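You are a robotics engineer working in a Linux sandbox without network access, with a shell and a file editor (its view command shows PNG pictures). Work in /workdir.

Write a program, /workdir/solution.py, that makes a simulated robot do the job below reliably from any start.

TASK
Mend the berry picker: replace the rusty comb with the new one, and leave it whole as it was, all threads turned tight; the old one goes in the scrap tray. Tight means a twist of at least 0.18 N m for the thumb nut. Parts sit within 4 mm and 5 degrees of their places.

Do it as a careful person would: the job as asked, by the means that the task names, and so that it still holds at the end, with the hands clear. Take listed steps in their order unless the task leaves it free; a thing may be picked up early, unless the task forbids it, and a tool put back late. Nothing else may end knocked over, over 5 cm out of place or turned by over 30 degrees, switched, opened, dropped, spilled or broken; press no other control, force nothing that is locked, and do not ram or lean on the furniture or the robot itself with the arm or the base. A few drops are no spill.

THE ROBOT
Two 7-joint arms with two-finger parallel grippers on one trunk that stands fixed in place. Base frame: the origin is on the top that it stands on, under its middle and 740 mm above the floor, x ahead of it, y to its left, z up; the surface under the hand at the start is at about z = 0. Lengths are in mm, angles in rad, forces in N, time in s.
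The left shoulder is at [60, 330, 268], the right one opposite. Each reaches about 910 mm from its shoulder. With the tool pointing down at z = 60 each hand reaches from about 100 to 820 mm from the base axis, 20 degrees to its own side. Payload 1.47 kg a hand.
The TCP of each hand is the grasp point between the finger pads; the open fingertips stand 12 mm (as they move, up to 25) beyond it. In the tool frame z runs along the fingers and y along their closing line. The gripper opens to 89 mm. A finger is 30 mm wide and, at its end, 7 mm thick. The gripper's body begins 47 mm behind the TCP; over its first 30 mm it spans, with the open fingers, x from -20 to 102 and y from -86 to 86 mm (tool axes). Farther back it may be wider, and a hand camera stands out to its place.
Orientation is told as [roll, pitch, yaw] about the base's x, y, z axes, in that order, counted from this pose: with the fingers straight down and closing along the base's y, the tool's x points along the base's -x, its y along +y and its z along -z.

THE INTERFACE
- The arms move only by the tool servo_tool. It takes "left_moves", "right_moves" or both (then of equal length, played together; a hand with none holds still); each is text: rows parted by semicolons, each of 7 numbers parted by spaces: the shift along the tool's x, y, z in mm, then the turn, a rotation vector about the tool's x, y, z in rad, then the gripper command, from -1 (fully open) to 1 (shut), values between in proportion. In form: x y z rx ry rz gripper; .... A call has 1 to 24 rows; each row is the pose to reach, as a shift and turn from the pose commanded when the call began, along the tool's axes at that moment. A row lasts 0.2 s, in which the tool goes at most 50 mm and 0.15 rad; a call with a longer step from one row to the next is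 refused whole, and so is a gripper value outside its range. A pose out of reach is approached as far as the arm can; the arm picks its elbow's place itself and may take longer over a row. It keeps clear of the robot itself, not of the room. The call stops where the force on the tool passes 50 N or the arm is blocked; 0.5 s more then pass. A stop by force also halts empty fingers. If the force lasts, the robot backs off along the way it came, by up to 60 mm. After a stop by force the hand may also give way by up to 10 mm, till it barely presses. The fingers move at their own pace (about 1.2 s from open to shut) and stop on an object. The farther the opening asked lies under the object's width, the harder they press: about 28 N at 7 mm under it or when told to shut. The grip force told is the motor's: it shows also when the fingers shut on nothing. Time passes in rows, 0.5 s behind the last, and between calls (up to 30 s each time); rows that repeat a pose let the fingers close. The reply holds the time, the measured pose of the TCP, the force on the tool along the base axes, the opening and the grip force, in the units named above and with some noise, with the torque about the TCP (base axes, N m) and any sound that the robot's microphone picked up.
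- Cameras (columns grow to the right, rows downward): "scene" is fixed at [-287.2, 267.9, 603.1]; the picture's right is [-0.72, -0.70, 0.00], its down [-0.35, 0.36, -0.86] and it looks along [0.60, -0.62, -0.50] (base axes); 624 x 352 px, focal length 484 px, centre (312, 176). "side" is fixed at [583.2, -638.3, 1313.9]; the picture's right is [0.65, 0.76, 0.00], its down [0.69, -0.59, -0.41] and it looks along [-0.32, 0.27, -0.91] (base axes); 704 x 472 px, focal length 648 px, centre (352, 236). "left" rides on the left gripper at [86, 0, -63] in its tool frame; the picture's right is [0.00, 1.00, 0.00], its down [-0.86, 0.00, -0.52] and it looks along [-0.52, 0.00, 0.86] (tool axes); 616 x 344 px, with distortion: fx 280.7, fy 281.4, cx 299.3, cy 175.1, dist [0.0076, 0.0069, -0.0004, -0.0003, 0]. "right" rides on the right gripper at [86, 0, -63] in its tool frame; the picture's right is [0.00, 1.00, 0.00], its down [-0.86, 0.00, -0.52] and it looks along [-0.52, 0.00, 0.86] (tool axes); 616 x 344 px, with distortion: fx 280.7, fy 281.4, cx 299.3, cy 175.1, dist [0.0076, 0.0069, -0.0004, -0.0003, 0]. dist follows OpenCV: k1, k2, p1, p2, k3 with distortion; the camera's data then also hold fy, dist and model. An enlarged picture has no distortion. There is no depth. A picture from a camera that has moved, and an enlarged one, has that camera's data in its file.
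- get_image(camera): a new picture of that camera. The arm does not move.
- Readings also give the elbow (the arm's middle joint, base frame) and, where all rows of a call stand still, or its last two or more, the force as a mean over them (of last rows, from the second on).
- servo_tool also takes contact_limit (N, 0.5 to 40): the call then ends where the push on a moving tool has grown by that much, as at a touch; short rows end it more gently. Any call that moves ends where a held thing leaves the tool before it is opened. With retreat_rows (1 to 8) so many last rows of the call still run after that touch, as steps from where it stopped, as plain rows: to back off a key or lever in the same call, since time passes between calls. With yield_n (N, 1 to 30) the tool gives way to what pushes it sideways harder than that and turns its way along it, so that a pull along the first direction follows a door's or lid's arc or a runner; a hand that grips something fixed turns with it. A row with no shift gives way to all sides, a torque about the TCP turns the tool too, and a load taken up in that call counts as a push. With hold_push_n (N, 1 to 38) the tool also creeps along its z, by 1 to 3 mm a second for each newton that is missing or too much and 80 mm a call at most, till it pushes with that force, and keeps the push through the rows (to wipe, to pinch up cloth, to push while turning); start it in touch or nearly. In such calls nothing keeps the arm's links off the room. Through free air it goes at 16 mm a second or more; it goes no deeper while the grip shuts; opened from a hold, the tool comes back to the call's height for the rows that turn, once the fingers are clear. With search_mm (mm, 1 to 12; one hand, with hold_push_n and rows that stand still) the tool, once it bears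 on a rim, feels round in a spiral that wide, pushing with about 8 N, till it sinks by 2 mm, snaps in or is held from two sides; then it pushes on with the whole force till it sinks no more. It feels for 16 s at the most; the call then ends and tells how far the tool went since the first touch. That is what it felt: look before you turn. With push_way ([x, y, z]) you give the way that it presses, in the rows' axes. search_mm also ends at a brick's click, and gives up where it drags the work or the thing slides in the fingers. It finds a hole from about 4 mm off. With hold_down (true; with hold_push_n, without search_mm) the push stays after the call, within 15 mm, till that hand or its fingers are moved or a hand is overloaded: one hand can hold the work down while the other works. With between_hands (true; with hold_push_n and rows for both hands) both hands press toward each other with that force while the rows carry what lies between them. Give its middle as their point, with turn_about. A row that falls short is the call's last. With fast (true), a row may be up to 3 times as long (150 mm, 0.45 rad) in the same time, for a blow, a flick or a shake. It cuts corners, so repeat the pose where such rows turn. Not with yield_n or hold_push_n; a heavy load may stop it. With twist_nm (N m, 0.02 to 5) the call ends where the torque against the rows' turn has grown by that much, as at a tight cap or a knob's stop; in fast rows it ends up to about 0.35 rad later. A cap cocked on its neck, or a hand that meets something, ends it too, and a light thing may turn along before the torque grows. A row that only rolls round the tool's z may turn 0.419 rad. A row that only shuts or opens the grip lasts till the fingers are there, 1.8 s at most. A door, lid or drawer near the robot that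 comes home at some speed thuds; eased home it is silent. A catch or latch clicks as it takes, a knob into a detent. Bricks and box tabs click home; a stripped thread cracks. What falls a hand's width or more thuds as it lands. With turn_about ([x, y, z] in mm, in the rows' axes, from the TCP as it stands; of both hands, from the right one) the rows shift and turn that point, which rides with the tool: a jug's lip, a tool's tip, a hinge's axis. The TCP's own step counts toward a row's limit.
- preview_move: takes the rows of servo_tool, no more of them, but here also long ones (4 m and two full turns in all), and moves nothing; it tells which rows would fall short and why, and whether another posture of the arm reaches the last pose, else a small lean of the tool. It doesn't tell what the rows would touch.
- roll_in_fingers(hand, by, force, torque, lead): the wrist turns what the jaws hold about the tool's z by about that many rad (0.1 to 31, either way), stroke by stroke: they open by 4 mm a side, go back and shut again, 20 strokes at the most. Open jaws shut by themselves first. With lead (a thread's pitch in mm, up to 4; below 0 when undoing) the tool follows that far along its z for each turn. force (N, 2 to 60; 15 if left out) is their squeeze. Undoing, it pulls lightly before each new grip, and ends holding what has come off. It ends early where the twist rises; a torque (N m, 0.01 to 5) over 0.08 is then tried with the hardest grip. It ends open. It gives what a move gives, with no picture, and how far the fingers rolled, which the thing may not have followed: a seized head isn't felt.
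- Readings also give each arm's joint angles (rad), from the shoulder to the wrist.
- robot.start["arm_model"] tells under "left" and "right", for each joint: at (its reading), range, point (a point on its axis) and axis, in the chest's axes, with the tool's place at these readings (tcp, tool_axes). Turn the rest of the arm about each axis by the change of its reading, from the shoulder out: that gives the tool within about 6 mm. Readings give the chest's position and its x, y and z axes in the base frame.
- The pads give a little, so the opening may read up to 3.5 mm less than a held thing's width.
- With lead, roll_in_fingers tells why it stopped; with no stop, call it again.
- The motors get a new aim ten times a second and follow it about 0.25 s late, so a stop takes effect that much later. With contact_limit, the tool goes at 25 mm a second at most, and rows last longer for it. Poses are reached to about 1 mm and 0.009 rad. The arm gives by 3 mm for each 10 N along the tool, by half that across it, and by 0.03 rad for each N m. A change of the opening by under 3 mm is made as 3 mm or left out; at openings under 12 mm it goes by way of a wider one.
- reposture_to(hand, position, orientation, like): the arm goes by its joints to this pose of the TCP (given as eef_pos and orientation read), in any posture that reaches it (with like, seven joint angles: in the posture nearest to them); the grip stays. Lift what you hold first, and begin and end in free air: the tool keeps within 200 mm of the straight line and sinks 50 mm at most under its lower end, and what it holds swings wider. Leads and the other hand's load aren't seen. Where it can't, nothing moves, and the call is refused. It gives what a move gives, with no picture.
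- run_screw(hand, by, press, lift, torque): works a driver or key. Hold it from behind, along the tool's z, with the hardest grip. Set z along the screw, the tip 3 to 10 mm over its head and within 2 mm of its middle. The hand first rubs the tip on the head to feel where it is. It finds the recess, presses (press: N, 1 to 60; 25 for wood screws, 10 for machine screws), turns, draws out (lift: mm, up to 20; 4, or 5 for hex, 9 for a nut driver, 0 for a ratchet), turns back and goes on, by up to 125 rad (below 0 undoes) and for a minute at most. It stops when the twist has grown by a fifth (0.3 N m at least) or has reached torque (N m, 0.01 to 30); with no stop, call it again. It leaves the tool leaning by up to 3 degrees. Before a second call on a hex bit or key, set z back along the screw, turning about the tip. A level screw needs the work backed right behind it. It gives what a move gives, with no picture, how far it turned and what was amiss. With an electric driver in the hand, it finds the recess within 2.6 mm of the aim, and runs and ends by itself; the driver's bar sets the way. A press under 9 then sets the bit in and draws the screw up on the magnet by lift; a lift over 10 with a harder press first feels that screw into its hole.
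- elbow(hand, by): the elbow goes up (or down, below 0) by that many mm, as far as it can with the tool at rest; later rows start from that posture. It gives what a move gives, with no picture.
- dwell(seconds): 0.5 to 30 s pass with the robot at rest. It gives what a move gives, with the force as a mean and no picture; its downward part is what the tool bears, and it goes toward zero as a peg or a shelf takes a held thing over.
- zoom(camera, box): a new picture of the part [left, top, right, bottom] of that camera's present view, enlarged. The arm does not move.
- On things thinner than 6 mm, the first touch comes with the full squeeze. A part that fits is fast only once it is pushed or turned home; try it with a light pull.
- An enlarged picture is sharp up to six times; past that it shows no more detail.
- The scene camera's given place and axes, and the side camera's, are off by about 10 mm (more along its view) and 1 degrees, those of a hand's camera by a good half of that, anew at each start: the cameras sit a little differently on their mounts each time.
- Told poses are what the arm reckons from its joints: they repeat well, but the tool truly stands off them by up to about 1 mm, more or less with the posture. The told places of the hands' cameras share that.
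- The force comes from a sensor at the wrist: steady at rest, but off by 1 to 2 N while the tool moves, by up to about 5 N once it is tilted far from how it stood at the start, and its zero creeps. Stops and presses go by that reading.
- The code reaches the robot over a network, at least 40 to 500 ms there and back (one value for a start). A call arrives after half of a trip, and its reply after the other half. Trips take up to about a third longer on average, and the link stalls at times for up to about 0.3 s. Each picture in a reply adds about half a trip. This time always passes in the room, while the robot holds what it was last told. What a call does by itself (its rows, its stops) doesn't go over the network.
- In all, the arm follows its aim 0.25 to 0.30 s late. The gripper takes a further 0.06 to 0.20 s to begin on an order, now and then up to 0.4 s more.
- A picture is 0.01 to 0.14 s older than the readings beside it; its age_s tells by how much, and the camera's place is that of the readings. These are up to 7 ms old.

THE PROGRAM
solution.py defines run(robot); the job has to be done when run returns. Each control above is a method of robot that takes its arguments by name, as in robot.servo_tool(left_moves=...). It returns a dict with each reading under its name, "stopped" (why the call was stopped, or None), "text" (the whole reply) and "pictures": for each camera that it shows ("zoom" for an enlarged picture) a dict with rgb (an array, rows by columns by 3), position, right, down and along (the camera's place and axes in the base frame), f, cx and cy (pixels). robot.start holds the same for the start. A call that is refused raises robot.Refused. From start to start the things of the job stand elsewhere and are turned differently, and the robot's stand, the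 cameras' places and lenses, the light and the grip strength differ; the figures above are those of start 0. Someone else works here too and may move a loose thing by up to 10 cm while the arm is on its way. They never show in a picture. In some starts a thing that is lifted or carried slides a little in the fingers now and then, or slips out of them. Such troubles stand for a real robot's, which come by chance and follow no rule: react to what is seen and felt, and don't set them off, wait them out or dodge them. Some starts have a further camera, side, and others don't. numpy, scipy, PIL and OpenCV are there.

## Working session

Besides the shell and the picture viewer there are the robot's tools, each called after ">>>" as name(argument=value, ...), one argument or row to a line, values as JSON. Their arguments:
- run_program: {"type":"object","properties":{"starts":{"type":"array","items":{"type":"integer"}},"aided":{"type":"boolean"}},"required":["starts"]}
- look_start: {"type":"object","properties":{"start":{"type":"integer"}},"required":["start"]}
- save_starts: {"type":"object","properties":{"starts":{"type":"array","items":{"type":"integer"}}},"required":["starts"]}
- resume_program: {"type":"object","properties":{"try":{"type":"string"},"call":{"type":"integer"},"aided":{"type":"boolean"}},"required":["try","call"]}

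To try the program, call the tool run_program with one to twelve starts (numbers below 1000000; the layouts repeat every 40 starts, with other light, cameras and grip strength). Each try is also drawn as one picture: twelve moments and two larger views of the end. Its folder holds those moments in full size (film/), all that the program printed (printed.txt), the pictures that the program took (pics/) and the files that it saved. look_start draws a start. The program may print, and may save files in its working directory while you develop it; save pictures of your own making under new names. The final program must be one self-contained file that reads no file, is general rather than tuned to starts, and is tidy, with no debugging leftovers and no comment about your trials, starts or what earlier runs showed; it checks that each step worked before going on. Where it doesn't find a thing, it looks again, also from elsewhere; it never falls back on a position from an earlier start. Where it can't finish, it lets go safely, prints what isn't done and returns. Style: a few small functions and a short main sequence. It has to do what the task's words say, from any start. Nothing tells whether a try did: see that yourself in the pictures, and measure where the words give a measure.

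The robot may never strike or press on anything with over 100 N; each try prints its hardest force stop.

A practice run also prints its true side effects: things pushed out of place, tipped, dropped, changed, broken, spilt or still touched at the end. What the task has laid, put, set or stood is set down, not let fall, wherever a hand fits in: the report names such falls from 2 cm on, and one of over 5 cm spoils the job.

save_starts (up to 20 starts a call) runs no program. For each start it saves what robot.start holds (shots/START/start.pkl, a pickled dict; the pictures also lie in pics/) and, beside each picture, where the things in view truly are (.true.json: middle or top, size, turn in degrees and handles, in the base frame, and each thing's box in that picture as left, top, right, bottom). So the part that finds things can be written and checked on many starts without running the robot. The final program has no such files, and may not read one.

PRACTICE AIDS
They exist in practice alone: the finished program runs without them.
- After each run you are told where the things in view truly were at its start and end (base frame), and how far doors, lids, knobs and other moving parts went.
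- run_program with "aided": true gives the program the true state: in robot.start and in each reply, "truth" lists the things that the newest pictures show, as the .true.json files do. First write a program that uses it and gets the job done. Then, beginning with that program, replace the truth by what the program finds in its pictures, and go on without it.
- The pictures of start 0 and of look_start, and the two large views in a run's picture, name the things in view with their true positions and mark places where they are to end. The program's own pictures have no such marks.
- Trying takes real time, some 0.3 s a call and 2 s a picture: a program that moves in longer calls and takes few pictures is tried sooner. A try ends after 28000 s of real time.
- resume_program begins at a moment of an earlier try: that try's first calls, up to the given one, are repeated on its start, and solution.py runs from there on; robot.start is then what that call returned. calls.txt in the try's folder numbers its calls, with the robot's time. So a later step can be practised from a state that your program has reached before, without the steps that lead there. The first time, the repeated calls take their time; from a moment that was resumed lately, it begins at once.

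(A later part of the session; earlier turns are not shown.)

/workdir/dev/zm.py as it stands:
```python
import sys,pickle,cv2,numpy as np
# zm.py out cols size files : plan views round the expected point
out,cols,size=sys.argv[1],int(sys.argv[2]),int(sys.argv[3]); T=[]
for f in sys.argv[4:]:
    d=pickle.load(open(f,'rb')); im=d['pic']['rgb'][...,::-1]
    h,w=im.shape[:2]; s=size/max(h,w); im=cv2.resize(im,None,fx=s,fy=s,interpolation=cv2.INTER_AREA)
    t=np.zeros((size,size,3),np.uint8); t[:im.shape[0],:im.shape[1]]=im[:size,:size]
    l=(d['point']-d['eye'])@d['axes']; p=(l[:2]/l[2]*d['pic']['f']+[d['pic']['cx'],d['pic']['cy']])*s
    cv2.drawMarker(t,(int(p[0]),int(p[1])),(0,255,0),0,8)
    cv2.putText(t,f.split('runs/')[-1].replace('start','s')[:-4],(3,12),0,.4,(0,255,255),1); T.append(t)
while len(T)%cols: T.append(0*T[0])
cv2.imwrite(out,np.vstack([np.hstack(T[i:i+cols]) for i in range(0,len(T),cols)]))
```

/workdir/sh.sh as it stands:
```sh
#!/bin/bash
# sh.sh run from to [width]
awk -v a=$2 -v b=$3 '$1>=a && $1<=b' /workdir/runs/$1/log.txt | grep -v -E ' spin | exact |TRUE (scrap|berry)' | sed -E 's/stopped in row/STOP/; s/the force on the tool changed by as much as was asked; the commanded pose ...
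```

```bash
cd /workdir && ./sh.sh 034_start95 155 215 230 | grep -v -E 'TRUE (picker (s|l|ho)|thumb|new|rusty)' | head -40; echo; ./sh.sh 034_start81 415 480 230 | grep -v -E 'TRUE (picker|thumb|new)' | head -40
```

```text
 155 402.2 TRUE picker handle (218.0 -101.0 131.0) -90.0 0
 155 402.2 feel 171.0 True [202.2 -100.5 171.0] [-0.005 -0.002 -0.005] F[-0.3 0.3 -0.9] w22.1 g28.5 
 156 403.1 TRUE picker handle (218.0 -100.0 152.0) -90.0 0
 157 404.2 TRUE picker handle (218.0 -101.0 152.0) -90.0 0
 160 405.3 holes handle 0.78 [[0.79 0.27] [0.78 0.29]] [[-0.25 0.25] [-0.25 1.0]] 92.75
 160 405.3 in hand handle [[0.63 0.61 -1.0] [0.64 0.64 -1.0]] [201.8 -100.5 191.8] [-0.005 -0.002 -0.005] F[-0.6 0.1 -1.1] w22.1 g27.1 
 161 407.0 TRUE picker handle (384.0 24.0 34.0) -22.0 171
 161 407.0 stop left [281.1 -41.0 192.0] [-0.001 0.002 0.263] F[0.1 0.3 0.1] w0.0 g19.1 STOP 5 (left hand): the held thing left the tool; the commanded pose is now the measured one
 162 408.1 TRUE picker handle (380.0 21.0 32.0) -23.0 180
 162 408.1 TROUBLE the left hand did not get to [371. 24. 191.] [280.7 -41.2 192.0] [0.0 0.0 0.261] F[-0.5 0.1 0.0] w0.0 g22.7 
 168 417.6 on studs handle [(0.65 [-106.25 -271.49 2.62]) (0.64 [-79.25 -229.49 2.49]) (0.64 [-85.25 -232.49 5.76]) (0.63 [-109.25 -271.49 5.76])]
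 169 417.6 way handle 0.0 0
 171 430.1 feel 190.0 True [280.2 -41.5 189.9] [0.002 0.0 0.257] F[0.0 -0.1 0.1] w42.0 g0.0 
 174 431.2 holes handle 0.45 [[0.2 0.18] [0.16 0.14]] None None
 179 439.3 lookout handle [(0.81 [396.0 87.0 4.32] 0.0) (0.74 [372.0 66.0 0.26] 0.0) (0.69 [375.0 12.0 5.89] 0.0) (0.72 [378.0 12.0 2.75] 0.0)]
 180 439.3 way handle 0.0 0
 182 446.5 feel 190.0 True [385.0 59.4 189.2] [-0.002 -0.002 -1.963] F[-0.2 0.2 -0.3] w42.0 g0.1 
 185 447.6 holes handle 0.45 [[0.18 0.15] [0.18 0.17]] None None
 186 448.9 lookout handle [(0.75 [369.0 57.0 0.13] 25.0) (0.75 [363.0 48.0 0.13] 50.0) (0.78 [393.0 78.0 4.32] 25.0) (0.74 [360.0 39.0 0.13] 75.0)]
 190 464.7 lookout handle [(0.93 [390.0 57.0 4.32] 0.0) (0.81 [360.0 39.0 0.26] 0.0) (0.82 [390.0 57.0 1.18] 0.0) (0.77 [411.0 18.0 1.96] 0.0)]
 191 464.7 way handle 0.0 0
 193 472.3 feel 190.0 True [379.3 29.0 190.2] [-0.002 0.0 -1.965] F[-0.3 0.5 -0.2] w41.5 g0.0 
 196 473.4 holes handle 0.45 [[0.36 0.35] [0.44 0.24]] None None
 201 479.8 lookout handle [(0.95 [402.0 72.0 4.32] 0.0) (0.76 [366.0 57.0 0.26] 0.0) (0.76 [414.0 33.0 2.09] 0.0) (0.72 [396.0 72.0 1.18] 0.0)]
 202 479.8 way handle 0.0 0
 204 487.1 feel 190.0 True [390.6 45.3 189.2] [0.0 0.003 -1.963] F[-0.1 0.0 0.2] w41.5 g0.1 
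 207 488.2 holes handle 0.45 [[0.2 0.18] [0.18 0.16]] None None
 212 495.3 lookout handle [(0.83 [381.0 39.0 1.18] 0.0) (0.83 [381.0 39.0 4.32] 0.0) (0.79 [357.0 27.0 0.26] 0.0) (0.75 [408.0 0.0 1.83] 0.0)]
 213 495.3 way handle 0.0 0
 215 504.5 feel 190.0 True [393.1 66.4 190.6] [0.0 0.002 1.178] F[0.1 0.0 -0.1] w42.0 g0.1 

 416 750.3 holes rusty comb 0.60 [[0.73 0.29] [0.49 0.24]] [[-0.38 -0.62] [0.0 -0.25]] 91.62
 416 750.3 in hand rusty comb [[-0.74 -0.36 0.25] [-0.63 0.01 0.25]] [152.2 -143.9 148.8] [0.002 0.003 -1.578] F[-0.1 0.5 -1.9] w32.8 g28.4 
 417 754.0 TRUE rusty comb (182.0 -145.0 11.0) 93.0 0
 417 754.0 DROP rusty comb [ 153. -144. 76.] from studs [-158. -394.]
 419 756.7 feel 44.0 False [152.4 -144.0 94.5] [0.002 0.002 -1.578] F[-0.5 0.2 -0.3] w0.0 g22.5 
 419 756.7 TROUBLE the rusty comb has slipped out [152.4 -144.0 94.5] [0.002 0.002 -1.578] F[-0.5 0.2 -0.3] w0.0 g22.5 
 425 766.1 on studs rusty comb [(0.8 [-175.7 -396.91 6.15]) (0.79 [-160.7 -384.91 3.4])]
 426 766.1 way rusty comb 1.57 0
 428 777.7 feel 190.0 True [152.7 -144.8 190.9] [0.004 0.004 -1.572] F[0.0 0.8 -0.2] w51.9 g0.1 
 431 778.7 holes rusty comb 0.77 [[0.79 0.31] [0.76 0.3]] [[-14.62 -3.38] [-9.88 -4.88]] 93.62
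 433 785.1 feel 81.0 True [140.5 -148.3 81.5] [-0.002 -0.002 -1.518] F[-0.3 0.9 -0.4] w51.9 g0.1 
 436 786.2 holes rusty comb 0.73 [[0.76 0.18] [0.73 0.18]] [[0.5 0.75] [0.62 -1.75]] 94.5
 436 786.2 rise rusty comb 0.0 3.5
 445 795.9 stop right [139.4 -147.0 60.9] [-0.002 -0.002 -1.518] F[0.0 0.5 0.2] w46.8 g0.1  row 5 (row 5: the arm would meet the robot's body; short by 6.0 mm and 0.0 rad)
 446 797.0 feel 34.5 False [139.5 -146.9 61.0] [0.0 -0.002 -1.518] F[0.0 0.7 0.2] w46.8 g0.1 
 446 797.0 TROUBLE something is in the way at the rusty comb [139.5 -146.9 61.0] [0.0 -0.002 -1.518] F[0.0 0.7 0.2] w46.8 g0.1 
 452 805.6 on studs rusty comb [(0.81 [-175.7 -396.91 6.15]) (0.78 [-160.7 -384.91 3.4])]
 453 805.6 preview [ 141. -147. 34.] -4.66 5 right hand would fall short: row 5 (row 5: the arm would meet the robot's body; short by 29.0 mm and 0.0 rad; another posture of the arm reaches the last pose)
 454 805.6 preview [ 141. -147. 34.] -1.77 5 right hand would fall short: row 5 (row 5: the arm would meet the robot's body; short by 29.0 mm and 0.0 rad; another posture of the arm reaches the last pose)
 455 805.6 preview [ 141. -147. 34.] -4.41 5 right hand would fall short: row 5 (row 5: the arm would meet the robot's body; short by 29.0 mm and 0.0 rad; another posture of the arm reaches the last pose)
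 456 805.6 preview [ 141. -147. 34.] -1.27 6 right hand would fall short: row 6 (row 6: the arm would meet the robot's body; short by 29.0 mm and 0.0 rad; another posture of the arm reaches the last pose)
 457 805.6 preview [ 141. -147. 34.] -1.52 5 right hand would fall short: row 5 (row 5: the arm would meet the robot's body; short by 29.0 mm and 0.0 rad; another posture of the arm reaches the last pose)
 458 805.6 preview [ 141. -147. 34.] -2.02 5 right hand would fall short: row 5 (row 5: the arm would meet the robot's body; short by 29.0 mm and 0.0 rad; another posture of the arm reaches the last pose)
 459 805.6 preview [ 141. -147. 34.] -4.16 5 right hand would fall short: row 5 (row 5: the arm would meet the robot's body; short by 29.0 mm and 0.0 rad; another posture of the arm reaches the last pose)
 460 805.6 preview [ 141. -147. 34.] -1.02 6 right hand would fall short: row 6 (row 6: the arm would meet the robot's body; short by 38.0 mm and 0.0 rad; another posture of the arm reaches the last pose)
 461 805.6 preview [ 141. -147. 34.] -2.27 5 right hand would fall short: row 5 (row 5: the arm would meet the robot's body; short by 29.0 mm and 0.0 rad; another posture of the arm reaches the last pose)
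 462 805.6 preview [ 141. -147. 34.] -3.91 5 right hand would fall short: row 5 (row 5: the arm would meet the robot's body; short by 29.0 mm and 0.0 rad; another posture of the arm reaches the last pose)
 463 805.6 preview [ 141. -147. 34.] -0.77 7 right hand would fall short: row 7 (row 7: the arm would meet the robot's body; short by 34.0 mm and 0.0 rad; another posture of the arm reaches the last pose)
 464 805.6 preview [ 141. -147. 34.] -5.41 9 right hand would fall short: row 8 9 (row 8: the arm would meet the robot's body; short by 33.0 mm and 0.297 rad; another posture of the arm reaches the last pose)
 468 817.5 lookout rusty comb [(0.97 [138.0 -147.0 3.14] 0.0) (0.81 [144.0 -147.0 0.13] 0.0)]
 469 817.5 preview [ 138. -147. 31.] 1.57 4 right hand would fall short: row 4 (row 4: the arm would meet the robot's body; short by 40.0 mm and 0.0 rad; another posture of the arm reaches the last pose)
 470 817.5 preview [ 138. -147. 31.] 4.46 4 right hand would fall short: row 4 (row 4: the arm would meet the robot's body; short by 96.0 mm and 0.0 rad; another posture of the arm reaches the last pose)
 471 817.5 preview [ 138. -147. 31.] 1.82 4 right hand would fall short: row 4 (row 4: the arm would meet the robot's body; short by 36.0 mm and 0.0 rad; another posture of the arm reaches the last pose)
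 472 817.5 preview [ 138. -147. 31.] 4.96 5 right hand would fall short: row 5 (row 5: the arm would meet the robot's body; short by 93.0 mm and 0.0 rad; another posture of the arm reaches the last pose)
 473 817.5 preview [ 138. -147. 31.] 4.71 4 right hand would fall short: row 4 (row 4: the arm would meet the robot's body; short by 94.0 mm and 0.0 rad; another posture of the arm reaches the last pose)
 474 817.5 preview [ 138. -147. 31.] 4.21 4 right hand would fall short: row 4 (row 4: the arm would meet the robot's body; short by 94.0 mm and 0.0 rad; another posture of the arm reaches the last pose)
 475 817.5 preview [ 138. -147. 31.] 2.07 4 right hand would fall short: row 4 (row 4: the arm would meet the robot's body; short by 36.0 mm and 0.0 rad; another posture of the arm reaches the last pose)
 476 817.5 preview [ 138. -147. 31.] 5.21 5 right hand would fall short: row 5 (row 5: the arm would meet the robot's body; short by 92.0 mm and 0.0 rad; another posture of the arm reaches the last pose)
 477 817.5 preview [ 138. -147. 31.] 3.96 3 right hand would fall short: row 3 (row 3: the arm would meet the robot's body; short by 94.0 mm and 0.0 rad; another posture of the arm reaches the last pose)
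 478 817.5 preview [ 138. -147. 31.] 2.32 3 right hand would fall short: row 3 (row 3: the arm would meet the robot's body; short by 39.0 mm and 0.0 rad; another posture of the arm reaches the last pose)
```

```bash
cd /workdir && f(){ awk -v c=$2 -v r=$1 '/on studs/&&$1>c{printf "runs/%s/z%04d.pkl\n",r,$1; exit}' runs/$1/log.txt; }; g(){ awk -v c=$2 -v r=$1 '/lookout (han|hood|thu|new|rus)/&&$1>c{printf "runs/%s/z%04d.pkl\n",r,$1; exit}' runs/$1/log.txt; }; python3 dev/zm.py /tmp/a.png 2 616 $(g 034_start95 162) $(g 034_start81 446) $(g 034_start80 87) $(g 034_start92 660) $(g 034_start87 358) $(g 034_start106 596);  python3 -c "
import cv2,numpy as np
a=cv2.imread('/tmp/a.png'); cv2.imwrite('/tmp/a.png',np.vstack([a[:346],a[616:962],a[1232:1578]]))"
```

```text
(no output)
```

View /tmp/a.png

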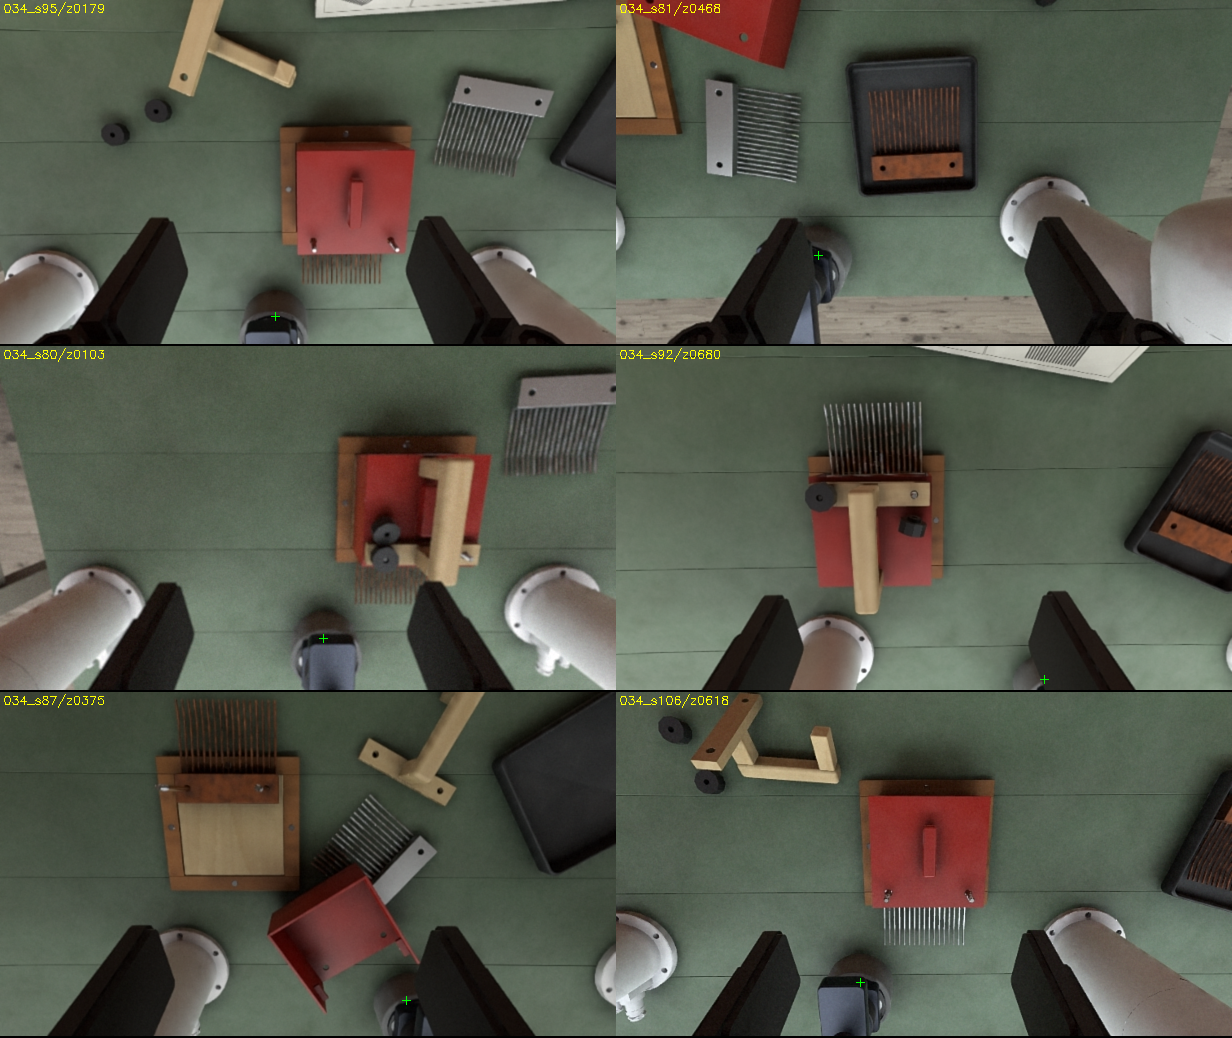

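```bash
cd /workdir && awk '$1>=555 && $1<=665' runs/034_start119/log.txt | grep -v -E ' exact |TRUE (picker|new|rusty|scrap|berry)|preview' | sed -E 's/stopped in row/STOP/; s/the force on the tool changed by as much as was asked; the commanded pose now lies.*//; s/, / /g; s/ +/ /g; s/ T\[[^]]*\]//' | cut -c1-170 | head -60; echo ......; awk '$1>=790 && $1<=882' runs/034_start119/log.txt | grep -v -E ' exact |TRUE (picker|new|rusty|scrap|berry)|preview' | sed -E 's/stopped in row/STOP/; s/the force on the tool changed by as much as was asked; the commanded pose now lies.*//; s/, / /g; s/ +/ /g' | cut -c1-190 | head -60
```

```text
 555 1088.7 TRUE thumb nut (321.0 114.0 9.0) 54.0 0
 555 1088.7 grasp thumb nut [321.8 114.8 27.3] [-0.003 -0.003 -2.51] F[-0.2 -0.6 -0.2] w27.5 g27.8 
 556 1090.8 TRUE thumb nut (320.0 114.0 171.0) 54.0 1
 559 1093.4 holes thumb nut 0.82 [[0.82 0.23]] [[-1.38 -0.25]] 0.0
 559 1093.4 in hand thumb nut [[-1.26 -0.61 0.0]] [320.6 115.4 189.6] [0.0 -0.002 -2.51] F[0.1 -0.7 -0.4] w27.5 g27.6 
 560 1099.2 TRUE thumb nut (152.0 -210.0 9.0) -50.0 1
 560 1099.2 SOUND ['heard: thud']
 560 1099.2 DROP thumb nut [ 171. -144. 162.] from studs [ 0. -46.]
 561 1101.1 TRUE thumb nut (152.0 -210.0 9.0) -50.0 0
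 562 1102.5 TROUBLE the left hand did not get to [ 171. -145. 190.] [170.4 -145.0 189.8] [0.0 -0.004 1.575] F[-0.3 -0.5 -0.4] w0.0 g22.5 
 568 1111.5 on studs thumb nut [(0.93 [-3.11 -51.31 -0.01]) (0.84 [8.89 -234.31 -0.01]) (0.83 [98.89 239.69 -0.01]) (0.82 [11.89 -285.31 -0.01])]
 572 1117.0 holes studs 0.39 [[0.36 0.31] [0.43 0.26]] [[0.0 0.12] [0.0 0.25]] 92.12
 573 1117.0 way thumb nut 1.26 0
 575 1121.8 feel 190.0 True [170.5 -143.3 190.0] [0.002 -0.005 1.259] F[0.2 -0.7 0.1] w48.9 g0.0 
 577 1123.1 holes thumb nut 0.45 [[0.38 0.37]] None None
 582 1130.8 lookout thumb nut [(0.98 [156.0 -207.0 0.0] 0.0) (0.82 [174.0 -441.0 0.0] 0.0) (0.81 [171.0 -492.0 0.0] 0.0) (0.8 [177.0 -522.0 0.0] 0.0)]
 583 1130.8 way thumb nut 3.14 0
 585 1135.5 feel 190.0 True [155.6 -207.0 190.0] [0.0 -0.001 -3.141] F[0.3 -0.6 0.0] w48.9 g0.2 
 587 1136.8 holes thumb nut 0.82 [[0.82 0.27]] [[-3.25 -1.5]] 0.0
 589 1143.9 feel 78.0 True [151.9 -208.0 77.6] [0.002 0.0 -3.14] F[0.0 -0.8 -0.3] w48.9 g0.1 
 591 1145.2 holes thumb nut 0.83 [[0.83 0.26]] [[-0.38 -0.12]] 0.0
 591 1145.2 rise thumb nut 0.0 1.25
 600 1157.4 stop left [152.2 -210.0 54.0] [0.002 0.0 -3.142] F[0.1 -0.7 0.3] w42.9 g0.1 STOP 5 (left hand): 
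 601 1158.7 feel 28.0 False [153.1 -209.3 54.5] [0.002 0.0 -3.142] F[-0.2 -0.6 0.4] w42.9 g0.1 
 601 1158.7 TROUBLE something is in the way at the thumb nut [153.1 -209.3 54.5] [0.002 0.0 -3.142] F[-0.2 -0.6 0.4] w42.9 g0.1 
 607 1166.3 on studs thumb nut [(0.93 [-3.11 -51.49 -0.01]) (0.84 [98.89 239.51 -0.01]) (0.84 [5.89 -240.49 -0.01]) (0.81 [11.89 -279.49 -0.01])]
 611 1171.6 holes studs 0.42 [[0.42 0.39] [0.43 0.27]] [[0.0 -0.38] [0.0 -0.12]] 92.25
 612 1171.6 way thumb nut 1.88 0
 614 1176.5 feel 190.0 True [152.4 -209.0 189.8] [0.0 -0.003 1.887] F[-0.1 -0.9 0.1] w48.3 g0.2 
 616 1177.9 holes thumb nut 0.79 [[0.79 0.3]] [[0.62 0.12]] 0.0
 618 1185.0 feel 78.0 True [153.1 -208.5 77.6] [0.0 0.0 1.885] F[-0.1 -1.0 -0.4] w48.3 g0.1 
 620 1186.3 holes thumb nut 0.80 [[0.8 0.27]] [[-0.38 0.25]] 0.0
 620 1186.3 rise thumb nut 0.0 1.25
 625 1195.2 stop left [152.3 -208.3 34.3] [-0.002 -0.002 1.885] F[-0.3 -0.3 0.7] w42.4 g0.0 STOP 12 (left hand): 
 626 1196.6 feel 28.0 False [152.3 -208.3 34.3] [0.0 0.0 1.885] F[-0.3 -0.7 0.5] w42.4 g0.1 
 627 1198.4 TRUE thumb nut (152.0 -209.0 9.0) -49.0 0
 627 1198.4 grasp thumb nut [152.3 -208.3 34.5] [-0.002 0.0 1.885] F[0.1 -0.8 0.2] w26.7 g27.9 
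 628 1200.5 TRUE thumb nut (152.0 -209.0 170.0) -49.0 0
 629 1201.8 TRUE thumb nut (152.0 -210.0 170.0) -49.0 0
 631 1203.2 holes thumb nut 0.80 [[0.8 0.21]] [[0.25 -0.12]] 0.0
 631 1203.2 in hand thumb nut [[0.2 -0.2 0.0]] [152.3 -208.0 195.8] [-0.002 0.0 1.885] F[-0.4 -0.4 -0.5] w26.7 g28.1 
 632 1205.5 TRUE thumb nut (171.0 -146.0 171.0) -67.0 0
 635 1208.2 holes thumb nut 0.77 [[0.77 0.21]] [[0.25 1.0]] 0.0
 635 1208.2 in hand thumb nut [[-1.0 -0.26 -0.0]] [171.0 -144.6 196.8] [0.003 0.001 1.576] F[0.0 -0.6 0.1] w26.7 g27.7 
 636 1210.0 TRUE thumb nut (170.0 -145.0 114.0) -67.0 0
 637 1211.1 TRUE thumb nut (170.0 -145.0 109.0) -67.0 0
 639 1213.5 TRUE thumb nut (170.0 -146.0 109.0) -67.0 0
 643 1219.3 TRUE thumb nut (170.0 -146.0 105.0) -67.0 0
 643 1219.3 stop left [170.4 -144.6 130.9] [-0.003 -0.004 1.576] F[-0.1 -0.3 0.4] w26.7 g27.7 STOP 6 (left hand): 
 644 1220.7 feel 125.9 False [170.4 -144.7 131.0] [-0.003 -0.004 1.576] F[-0.1 -0.5 0.3] w26.7 g28.1 
 645 1238.8 TRUE thumb nut (169.0 -145.0 98.0) -68.0 0
 645 1238.8 stop left [169.1 -143.1 123.8] [-0.01 0.012 1.566] F[1.1 -3.4 4.7] w26.7 g28.2 the left tool went since the first touch: [-1.3 1.5 -0.3]
 646 1240.1 search [169.1 -143.2 123.8] [-0.01 0.012 1.566] F[0.6 -3.2 4.6] w26.7 g28.1 
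 648 1243.2 stop left [169.1 -143.2 123.8] [-0.01 0.012 1.566] F[0.4 -0.2 0.5] w26.7 g28.4 STOP 5 (left hand): 
 649 1244.6 feel 118.4 False [169.1 -143.2 123.8] [-0.01 0.012 1.566] F[0.5 -0.2 0.1] w26.7 g28.1 
 654 1251.5 feel 228.0 True [171.1 -143.8 227.8] [-0.002 -0.005 1.574] F[0.1 -0.9 0.2] w37.3 g0.1 
 656 1252.9 holes thumb nut 0.76 [[0.76 0.33]] [[-1.12 0.0]] 0.0
 658 1258.1 feel 168.0 True [169.6 -144.0 167.6] [0.002 0.007 1.572] F[-0.1 -0.9 0.5] w37.3 g0.1 
 660 1259.5 holes thumb nut 0.79 [[0.79 0.22]] [[-0.12 0.0]] 0.0
 660 1259.5 rise thumb nut 90.0 0.0
......
 790 1568.3 TRUE thumb nut (98.0 47.0 9.0) 143.0 180
 790 1568.3 grasp thumb nut [98.9 48.4 28.2] [0.0 0.0 1.26] F[0.3 -0.7 -0.3] T[0.1 0.02 -0.01] w27.3 g28.3 
 791 1570.4 TRUE thumb nut (99.0 47.0 171.0) 143.0 180
 794 1573.1 holes thumb nut 0.65 [[0.65 0.24]] [[-0.5 0.0]] 0.0
 794 1573.1 in hand thumb nut [[0.15 0.48 -0.0]] [99.9 48.3 190.0] [-0.002 -0.002 1.262] F[0.6 -0.7 -0.9] T[0.11 0.07 -0.02] w27.3 g28.1 
 795 1575.7 TRUE thumb nut (170.0 -54.0 170.0) 161.0 180
 796 1577.0 TRUE thumb nut (169.0 -54.0 170.0) 161.0 180
 798 1578.3 holes thumb nut 0.72 [[0.72 0.25]] [[0.75 0.0]] 0.0
 798 1578.3 in hand thumb nut [[0.0 -0.75 -0.01]] [170.1 -52.0 189.6] [0.009 0.005 1.571] F[0.0 -0.4 -0.8] T[0.06 -0.02 -0.02] w27.3 g27.9 
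 799 1580.2 TRUE thumb nut (169.0 -54.0 114.0) 161.0 180
 800 1581.2 TRUE thumb nut (169.0 -53.0 109.0) 161.0 180
 802 1583.6 TRUE thumb nut (169.0 -54.0 108.0) 161.0 179
 804 1586.1 TRUE thumb nut (169.0 -53.0 108.0) 161.0 180
 806 1590.1 TRUE thumb nut (169.0 -54.0 100.0) 161.0 180
 806 1590.1 feel 119.5 True [169.8 -52.3 119.6] [0.0 0.0 1.58] F[0.3 -0.1 -0.4] T[0.02 0.02 -0.01] w27.3 g27.5 
 807 1592.3 TRUE thumb nut (169.0 -54.0 92.0) 161.0 180
 807 1592.3 feel 112.0 True [169.6 -51.9 111.9] [0.0 0.002 1.58] F[0.5 -0.5 -0.4] T[0.06 0.05 -0.01] w27.3 g27.8 
 808 1594.0 TRUE thumb nut (169.0 -53.0 92.0) 161.0 180
 812 1599.3 feel 228.0 True [170.8 -52.1 227.5] [0.002 -0.002 1.58] F[0.1 -0.3 -0.4] T[0.05 -0.01 -0.01] w37.3 g0.0 
 814 1600.6 holes thumb nut 0.56 [[0.56 0.24]] [[0.12 -2.75]] 0.0
 816 1605.9 feel 168.0 True [169.5 -54.9 167.6] [0.002 -0.002 1.58] F[0.4 -0.2 -0.4] T[0.04 0.04 -0.01] w37.3 g0.1 
 818 1607.2 holes thumb nut 0.56 [[0.56 0.23]] [[-0.25 -1.0]] 0.0
 818 1607.2 rise thumb nut 90.0 -4.75
 823 1616.6 feel 113.2 True [169.2 -52.9 113.5] [0.002 0.0 2.203] F[0.2 -0.6 -0.1] T[0.1 0.02 -0.01] w37.3 g0.1 
 824 1618.5 grasp thumb nut [169.2 -52.9 113.4] [0.002 0.0 2.203] F[0.2 -0.4 -0.2] T[0.09 0.01 -0.01] w28.4 g27.9 
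 825 1627.1 TRUE thumb nut (169.0 -53.0 92.0) -56.0 180
 825 1627.1 spin True [169.8 -52.9 112.5] [0.004 0.0 2.21] F[0.4 -0.4 -0.1] T[0.07 0.05 -0.02] w35.9 g0.1 
 826 1636.2 TRUE thumb nut (169.0 -53.0 92.0) 95.0 180
 826 1636.2 spin True [169.2 -52.7 112.5] [0.0 0.0 2.21] F[0.3 -0.6 0.3] T[0.09 0.03 -0.02] w35.6 g0.1 
 827 1645.1 TRUE thumb nut (169.0 -54.0 92.0) -99.0 180
 827 1645.1 spin True [170.1 -52.5 111.5] [0.004 0.002 2.21] F[0.1 -0.6 -0.6] T[0.09 0.0 -0.02] w35.9 g0.1 
 828 1654.0 TRUE thumb nut (169.0 -53.0 92.0) 50.0 180
 828 1654.0 spin True [169.1 -53.1 111.3] [0.0 0.0 2.206] F[0.2 -0.4 -0.3] T[0.06 0.02 -0.02] w35.6 g0.2 
 829 1662.6 TRUE thumb nut (169.0 -53.0 92.0) -149.0 180
 829 1662.6 spin True [169.3 -52.7 111.5] [0.0 0.0 2.206] F[0.2 -0.6 -0.7] T[0.09 0.02 -0.02] w35.9 g0.1 
 830 1671.3 TRUE thumb nut (169.0 -53.0 92.0) 9.0 180
 830 1671.3 spin True [169.4 -52.8 111.3] [0.0 0.0 2.211] F[-0.1 -0.6 -0.7] T[0.09 -0.03 -0.01] w35.9 g0.1 
 831 1680.5 TRUE thumb nut (169.0 -53.0 92.0) 159.0 180
 831 1680.5 spin True [170.1 -52.7 111.5] [0.0 0.0 2.211] F[0.4 -0.8 -0.4] T[0.13 0.03 -0.01] w35.9 g0.1 
 832 1690.0 TRUE thumb nut (169.0 -53.0 92.0) -57.0 180
 832 1690.0 spin True [169.7 -53.0 111.2] [0.0 0.002 2.208] F[0.3 -0.2 -0.7] T[0.03 0.03 -0.02] w35.9 g0.1 
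 833 1698.5 TRUE thumb nut (170.0 -53.0 92.0) 102.0 180
 833 1698.5 spin True [169.2 -52.8 111.6] [0.0 0.004 2.206] F[0.1 -0.7 -0.6] T[0.1 -0.01 -0.02] w35.9 g0.0 
 834 1707.6 TRUE thumb nut (170.0 -53.0 92.0) -102.0 180
 834 1707.6 spin True [169.4 -52.8 111.9] [-0.002 0.004 2.21] F[-0.3 -0.6 -0.2] T[0.09 -0.06 -0.02] w36.5 g0.0 
 835 1716.4 TRUE thumb nut (169.0 -53.0 92.0) 51.0 180
 835 1716.4 spin True [169.5 -52.8 111.5] [-0.002 0.004 2.21] F[0.2 -0.4 -0.3] T[0.06 0.01 -0.03] w35.6 g0.1 
 836 1725.1 TRUE thumb nut (169.0 -53.0 92.0) -156.0 180
 836 1725.1 spin True [169.6 -53.3 111.7] [-0.002 0.004 2.208] F[0.1 -0.3 -0.2] T[0.06 -0.01 -0.01] w36.5 g0.0 
 837 1734.4 TRUE thumb nut (169.0 -53.0 92.0) -10.0 180
 837 1734.4 spin True [169.5 -53.2 111.7] [-0.002 0.004 2.21] F[0.1 -0.3 -0.8] T[0.03 -0.01 -0.02] w35.9 g0.1 
 838 1743.6 TRUE thumb nut (169.0 -53.0 92.0) 138.0 180
 838 1743.6 spin True [169.5 -53.1 111.7] [0.002 0.002 2.211] F[0.4 -0.5 -0.4] T[0.07 0.03 -0.02] w35.6 g0.0 
 839 1752.3 TRUE thumb nut (169.0 -53.0 92.0) -68.0 180
 839 1752.3 spin True [169.7 -52.7 111.6] [0.0 0.002 2.208] F[0.3 -0.8 -0.5] T[0.12 0.02 -0.01] w36.5 g0.2 
 839 1752.3 TROUBLE the nut did not come down on the handle [169.7 -52.7 111.6] [0.0 0.002 2.208] F[0.3 -0.8 -0.5] T[0.12 0.02 -0.01] w36.5 g0.2 
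 845 1760.2 on studs thumb nut [(0.9 [1.25 -91.87 -0.01]) (0.8 [-46.75 277.13 -0.01]) (0.78 [10.25 1.13 -0.01]) (0.76 [-49.75 247.13 -0.01])]
 848 1767.7 feel 221.5 True [169.5 -51.9 221.5] [0.002 0.003 1.578] F[0.5 -0.7 -0.4] T[0.1 0.06 -0.02] w35.9 g0.1 
 850 1769.1 holes thumb nut 0.65 [[0.65 0.22]] [[0.38 1.12]] 0.0
 852 1774.5 feel 161.5 True [169.5 -50.1 161.8] [0.007 -0.005 1.576] F[0.2 -0.3 -0.6] T[0.06 0.01 -0.01] w35.9 g0.0 
```

```bash
cd /workdir; ls; cat build.sh; wc -l src/*; cat src/a_head.py src/b_see.py
```

```text
__pycache__
build.sh
dev
lg.sh
pics
resume.sh
runs
sh.sh
shots
solution.py
src
src_022
src_030
start0
tab.py
#!/bin/bash
# ./build.sh dev|final
cd /workdir
if [ "$1" = final ]; then cat src/a_head.py src/b_see.py src/c_arm.py src/d_job.py | grep -v '#D$' > solution.py
else cat src/a_head.py src/b_see.py src/c_arm.py src/d_job.py src/z_debug.py $2 > solution.py; fi
python3 -m py_compile solution.py && wc -l solution.py
  119 src/a_head.py
  155 src/b_see.py
  165 src/c_arm.py
  655 src/d_job.py
   83 src/z_debug.py
 1177 total
"""Mends the berry picker: takes it apart, scraps the rusty comb and builds it up with the new one.

Lengths are in mm, angles in rad, forces in N. A part's pose is (x, y, yaw): the point midway
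between its holes, and the way from there to its back, that is, away from the tines.
"""
import itertools
from dataclasses import dataclass, replace

import cv2
import numpy as np
from scipy import ndimage
from scipy.optimize import least_squares
from scipy.spatial.transform import Rotation

TURN = 2 * np.pi
DOWN = Rotation.from_matrix(np.diag([-1.0, 1.0, -1.0]))  # the tool at roll = pitch = yaw = 0
SPAN = 92.0           # from stud to stud
CLEAR = 190.0         # height of the TCP at which the fingers pass over everything on the table
LANE = 270.0          # the x along which the hand crosses the table, short of what stands at its far side
STROKE = TURN / 5     # what a nut is turned by in one grip: two of its ten flats
LEAD = 1.0            # the studs' thread
THREAD = 6.0          # how far a nut runs on it
NOD = 0.09            # the tilt, tines down, at which the sole's back edge passes over the frame
LEAN = 0.06           # the tilt to one side at which one corner of the sole dips into it
SAG = 45.0            # how much lower a part may hang that sits askew in the fingers
LEVELS = (0.0, 25.0, 50.0, 75.0, 100.0)  # the heights at which a fallen part is looked for
TRIES = 8
CELL = 3.0            # grid of the table maps
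GRID = np.stack(np.meshgrid(np.arange(-30, 660, CELL), np.arange(-720, 720, CELL), indexing="ij"), -1)


class Trouble(Exception):
    """A step did not work out."""


@dataclass(eq=False)
class Part:
    """What a part looks like and how it is held."""
    name: str
    top: float             # height of its holes' rims over its underside
    crown: float = 0.0     # its height where it is held
    rims: tuple = ()       # circles seen at a hole: radius, depth (of a sunk one only the far half shows)
    patches: tuple = ()    # colour, height(s), from x, to x, from |y|, to |y|
    holes: tuple = (-SPAN / 2, SPAN / 2)
    seat: float = 0.0      # height of its underside on the picker
    aside: float = 0.0     # how far beside the picker's middle it sits
    grip: tuple = (0, 0)   # the TCP when holding it: behind the holes, over its underside
    width: float = 0.0     # between the jaws
    turns: tuple = (0.0,)  # the yaws of the tool, counted from the part's, at which it can be held
    hollow: float = 0.0    # how far over its underside the studs first meet it
    travel: float = 120.0  # height of its underside while it is carried
    middle: float = 0.0    # how far behind the holes its middle lies
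    radius: float = 0.0    # what it takes up round its middle
    room: float = 105.0    # the free table that it and the hand need there
    likeness: float = 0.8  # the least match of its patches that is worth a closer look
    spot: np.ndarray = None  # the pose on the table that is kept free for it
    pose: np.ndarray = None
    level: float = 0.0     # the present height of its underside
    mounted: bool = True
    missed: tuple = ()     # the ways to hold it that met with something

    @property
    def perched(self):
        """Whether it has fallen on top of something, where it may lie aslant."""
        return not self.mounted and self.level > 6

    def rim_points(self, pose=None):
        x, y, yaw = self.pose if pose is None else pose
        return np.array([[*([x, y] + d * heading(yaw + TURN / 4)), self.level + self.top] for d in self.holes])


NEW_COMB = Part("new comb", top=14, crown=14, rims=((4.05, 0),), seat=12, grip=(0, 31), width=32, middle=-42, radius=88,
                turns=(TURN / 4, -TURN / 4), mounted=False,
                patches=(("steel", 14, -13, 13, 0, 58), ("not wires", 14, -13, 13, 0, 58), ("wires", 4, -90, -20, 0, 48),
                         ("not steel", 7, 21, 33, 0, 58), ("not steel", 7, -15, 15, 66, 78)))
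OLD_COMB = replace(NEW_COMB, name="rusty comb", mounted=True,
                   patches=(("rust", 14, -13, 13, 0, 58), ("rust", 14, -13, 13, 30, 58), ("brown", 4, -90, -20, 0, 48),
                            ("not rust", 7, 21, 33, 0, 58), ("not rust", 7, -15, 15, 66, 78)))
NUT = Part("thumb nut", top=17, crown=17, rims=((3.3, 0),), holes=(0.0,), seat=84, level=84, grip=(0, 28), width=28,
           turns=tuple(np.arange(10) * TURN / 10), travel=162, radius=28,
           patches=(("dark", 17, -10, 10, 0, 10), ("not dark", 8, -30, 30, 22, 30),
                    ("not dark", 8, 22, 30, 0, 22), ("not dark", 8, -30, -22, 0, 22)))
NUTS = tuple(replace(NUT, aside=aside) for aside in (-SPAN / 2, SPAN / 2))
HANDLE = Part("handle", top=10, crown=64, rims=((4.0, 0),), seat=74, grip=(30, 72), width=22, middle=47, radius=88, room=92,
              patches=(("wood", 10, -10, 10, 20, 60), ("wood", 64, -8, 100, 0, 9),
                       ("not wood", 5, -30, -20, 20, 60), ("not wood", 5, 20, 30, 35, 60)))
HOOD = Part("hood", top=62, crown=78, rims=((4.3, 0), (4.2, 2)), seat=12, grip=(42, 89), width=14, hollow=60,
            middle=45, radius=95, room=100,
            patches=(("red", (0, 62), -13, 102, 0, 61), ("not red", (0, 62), -16, 105, 67, 79),
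                     ("not red", (0, 62), -31, -19, 0, 64), ("not red", (0, 62), 108, 120, 0, 64)))
PICKER = Part("picker", top=101, crown=138, rims=NUT.rims, grip=(25, 146), width=22, turns=(TURN / 2,), travel=24, middle=45,
              patches=(("dark", 101, -9, 9, 37, 55), ("red", 74, 25, 100, 30, 60), ("wood", 138, -8, 100, 0, 9)))
STUDS = Part("studs", top=97, rims=((2.0, 0), (3.0, 1)))
TRAY = Part("scrap tray", top=4, holes=(), likeness=0.85,
            patches=(("dark", 12, -76, 76, 64, 76), ("dark", 12, 68, 80, 0, 72), ("dark", 12, -80, -68, 0, 72),
                     ("not table", 12, -70, 70, 0, 66), ("not dark", 12, -85, 85, 90, 102),
                     ("not dark", 12, 95, 107, 0, 80), ("not dark", 12, -107, -95, 0, 80)))


def heading(yaw):
    return np.array([np.cos(yaw), np.sin(yaw)])


def shifted(pose, back, aside=0.0):
    return pose + np.r_[back * heading(pose[2]) + aside * heading(pose[2] + TURN / 4), 0]


def wrap(angle):
    return (angle + np.pi) % TURN - np.pi


def attitude(yaw, pitch=0.0, roll=0.0):
    return Rotation.from_euler("xyz", [roll, pitch, yaw]) * DOWN


def pose_between(holes, yaw):
    """The pose of a part with these holes; a single hole leaves the yaw as it is."""
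    across = holes[-1] - holes[0]
    return np.array([*holes.mean(0)[:2], np.arctan2(-across[0], across[1]) if len(holes) > 1 else yaw])


# ---------------------------------------------------------------- seeing

class View:
    """A hand camera's picture. The fix (shift, turn) corrects the camera's told place."""

    def __init__(self, picture, fix):
        told = np.column_stack([picture[key] for key in ("right", "down", "along")])
        self.picture = picture
        self.axes = told @ Rotation.from_rotvec(fix[3:]).as_matrix()
        self.eye = picture["position"] + told @ fix[:3]
        self.focal = picture["f"]
        self.centre = np.array([picture["cx"], picture["cy"]]) - 0.5

    def pixels(self, points):
        local = (points - self.eye) @ self.axes
        return local[..., :2] / np.maximum(local[..., 2:], 1.0) * self.focal + self.centre

    def plan(self, image, grid, z, border=cv2.BORDER_CONSTANT):
        """The image as it lies on a grid of points (x, y) at height z."""
        where = self.pixels(np.dstack([grid, np.full(grid.shape[:2], z)])).astype(np.float32)
        return cv2.remap(image.astype(np.float32), where, None, cv2.INTER_LINEAR, borderMode=border)


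def colours(view):
    """How far each pixel has each of the job's colours, judged against the green of the table."""
    r, g, b = np.log(cv2.GaussianBlur(view.picture["rgb"].astype(np.float32), (0, 0), 0.8) + 10).transpose(2, 0, 1)
    green = g - (r + b) / 2
    table = green > min(0.07, np.percentile(green, 95))
    green, warm, light = (value - np.median(value[table]) for value in (green, r - b, g))

    def band(value, low, high, soft):
        return np.clip(np.minimum(value - low, high - value) / soft + 0.5, 0, 1)

    maps = {"table": band(green, -0.05, 0.1, 0.03) * band(warm, -0.2, 0.15, 0.05),
            "steel": band(green, -0.3, -0.07, 0.03) * band(warm, -0.3, 0.25, 0.1) * band(light, -0.3, 9, 0.2),
            "dark": band(green, -0.3, -0.07, 0.03) * band(warm, -0.3, 0.2, 0.1) * band(light, -9, 0.25, 0.2),
            "wood": band(green, -0.2, -0.03, 0.03) * band(warm, 0.17, 0.5, 0.1) * band(light, -0.1, 9, 0.2),
            "rust": band(green, -0.33, -0.16, 0.04) * band(warm, 0.5, 9, 0.1),
            "brown": band(green, -0.3, -0.05, 0.04) * band(warm, 0.1, 9, 0.1) * band(light, -9, 0.1, 0.2),
            "red": band(green, -9, -0.33, 0.08)}
    size = 2 * round(4 * view.focal / view.eye[2]) + 1  # a little more than from tine to tine
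    grey, small = np.log(view.picture["rgb"].mean(2, dtype=np.float32) + 10), (size, size)
    ripple = ndimage.grey_closing(grey, small) - ndimage.grey_opening(grey, small)
    maps["wires"] = band(ndimage.grey_opening(ripple, (2 * size + 1,) * 2), 0.2, 9, 0.15)
    return {**maps, **{"not " + name: 1 - value for name, value in maps.items()}}


def likely_poses(view, part):
    """The poses, best first, at which the picture has the part's colour patches."""
    maps, boxes = colours(view), []
    for colour, heights, x0, x1, y0, y1 in part.patches:
        plans = [view.plan(maps[colour], GRID, part.level + z) for z in np.atleast_1d(heights)]
        plan = np.max(plans, 0) if colour.startswith("not") else np.min(plans, 0)
        boxes += [(plan, x0, x1, y0, y1), (plan, x0, x1, -y1, -y0)] if y0 else [(plan, x0, x1, -y1, y1)]
    yaws = np.arange(1 if len(part.holes) == 1 else 48) * TURN / 48
    dx, dy = np.mgrid[-50:51, -50:51] * CELL
    score = np.ones((len(yaws), *GRID.shape[:2]), np.float32)
    for layer, yaw in zip(score, yaws):
        x, y = dx * np.cos(yaw) + dy * np.sin(yaw), dy * np.cos(yaw) - dx * np.sin(yaw)
        for plan, x0, x1, y0, y1 in boxes:
            patch = ((x >= x0) & (x <= x1) & (y >= y0) & (y <= y1)).astype(np.float32)
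            layer *= np.maximum(cv2.filter2D(plan, -1, patch / patch.sum(), borderType=cv2.BORDER_CONSTANT), 0)
    score = ndimage.gaussian_filter(score, (0.5, 1, 1), mode="wrap") ** (1 / len(boxes))
    peaks = np.argwhere((score == ndimage.maximum_filter(score, (9, 13, 13), mode="wrap")) & (score > 0.55))
    return sorted(((score[k, i, j], np.array([*GRID[i, j], yaws[k]])) for k, i, j in peaks), key=lambda p: -p[0])


def best_pose(views, part):
    """The pose at which the views show the part best, or None."""
    found = [match for view in views for match in likely_poses(view, part)[:1] if match[0] > part.likeness]
    return max(found, key=lambda match: match[0])[1] if found else None


def rim_centres(view, point, rims, window, step=0.125):
    """The best (score, centre) of a hole's rims near a point, at the height of that point."""
    span = np.arange(-window - 6, window + 6, step)
    grid = np.stack(np.meshgrid(span, span, indexing="ij"), -1) + point[:2]
    plan = cv2.GaussianBlur(view.plan(view.picture["rgb"], grid, point[2], cv2.BORDER_REPLICATE), (0, 0), 1.5)
    slope = cv2.Sobel(plan, cv2.CV_32F, 0, 1) + 1j * cv2.Sobel(plan, cv2.CV_32F, 1, 0)
    edges = (slope ** 2).sum(2)  # doubled angles: a rim counts whether it is light or dark inside
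    strength = np.sqrt(abs(edges)) + 1e-3
    edges /= strength * (cv2.dilate(strength, np.ones((7, 7))) + 2 * np.median(strength))
    slant = complex(*(point - view.eye)[:2]) / (view.eye[2] - point[2])
    dx, dy = np.mgrid[-48:49, -48:49] * step
    kernel = np.zeros(dx.shape, complex)
    for radius, depth in rims:
        spoke = dx + 1j * dy + depth * slant
        shown = (spoke * slant.conjugate()).real >= 0 if depth else 1
        kernel += shown * np.exp(2j * np.angle(spoke) - 0.5 * ((abs(spoke) - radius) / step) ** 2)
    kernel /= abs(kernel).sum()
    score = cv2.filter2D(edges.real, -1, kernel.real) + cv2.filter2D(edges.imag, -1, kernel.imag)
    peaks = np.argwhere(score == ndimage.maximum_filter(score, 9))
    best = sorted(peaks, key=lambda p: -score[tuple(p)])[:6]
    return [(score[i, j], np.array([*grid[i, j], point[2]])) for i, j in best]


def holes_in(views, part, expected, window, least=0.35):
    """The part's holes, each from its own view and at the height expected, or None."""
    found = [rim_centres(view, point, part.rims, window) for view, point in zip(views, expected)]
    best, holes = least, None
    for choice in itertools.product(*found):
        scores, centres = map(np.array, zip(*choice))
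        score = np.prod(np.maximum(scores, 0)) ** (1 / len(scores))
        if len(centres) == 2:
            score -= max(0, abs(np.linalg.norm(centres[1] - centres[0]) - SPAN) - 2) / 60
        if score > best:
            best, holes = score, centres
    log('  holes', part.name, '%.2f' % best, [[round(float(s), 2) for s, _ in f[:2]] for f in found], None if holes is None else (holes - expected)[:, :2].round(2).tolist(), None if holes is None else round(np.linalg.norm(holes[0] - holes[-1]), 2))  #D
    return holes


def raised(eye, holes, rise):
    """Where holes seen from the eye lie if they are that much higher than was thought."""
    return holes + (eye - holes) * rise / (eye[2] - holes[:, 2:])


def rise_of(sightings):
    """How much higher holes must lie for their sightings (eye, holes) to agree with each other and the span."""
    def misfit(rise):
        seen = np.array([raised(eye, holes, rise) for eye, holes in sightings])
        spans = np.linalg.norm(np.diff(seen, axis=1), axis=2)
        return (np.diff(seen, axis=0) ** 2).sum() + ((spans - SPAN) ** 2).sum() + 1e-6 * rise ** 2

    return min(np.arange(-100, 101) / 4, key=misfit)


def sightings_in(shots, fix, mark, pair, window, least=0.35):
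    """The (picture, pixel) of both of a pair of holes, for each shot that shows them."""
    sightings = []
    for views in ([View(picture, fix) for picture in shot] for shot in shots):
        holes = holes_in(views, mark, pair, window, least)
        if holes is not None:
            sightings.append([(view.picture, view.pixels(hole)) for view, hole in zip(views, holes)])
    return sightings


def camera_fix(sightings, guess):
    """The fix that makes all sightings (picture, pixel) of a pair of holes agree, and that pair."""
    def errors(x):
        fix, pair = x[:6], x[6:].reshape(2, 3)
        misses = []
        for sighting in sightings:
            for (picture, pixel), point in zip(sighting, pair):
                view = View(picture, fix)
                misses += list((view.pixels(point) - pixel) * np.linalg.norm(point - view.eye) / view.focal)
        return np.r_[np.array(misses) / 0.15, (np.linalg.norm(pair[1] - pair[0]) - SPAN) / 0.2,
                     (pair - guess)[:, 2] / 0.5, fix[:3] / [6, 6, 12], fix[3:] / 0.012]

    x = np.r_[np.zeros(6), guess.ravel()]
    for loss in ("linear", "soft_l1", "cauchy"):
        x = least_squares(errors, x, x_scale="jac", loss=loss, f_scale=2).x
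    log('  fix', len(sightings), x[:3].round(2), (x[3:6] * 1000).round(1), 'worst', (np.sort(abs(errors(x)[:4 * len(sightings)]))[-3:] * .15).round(2), x[6:].round(2))  #D
    return x[:6], x[6:].reshape(2, 3)
```

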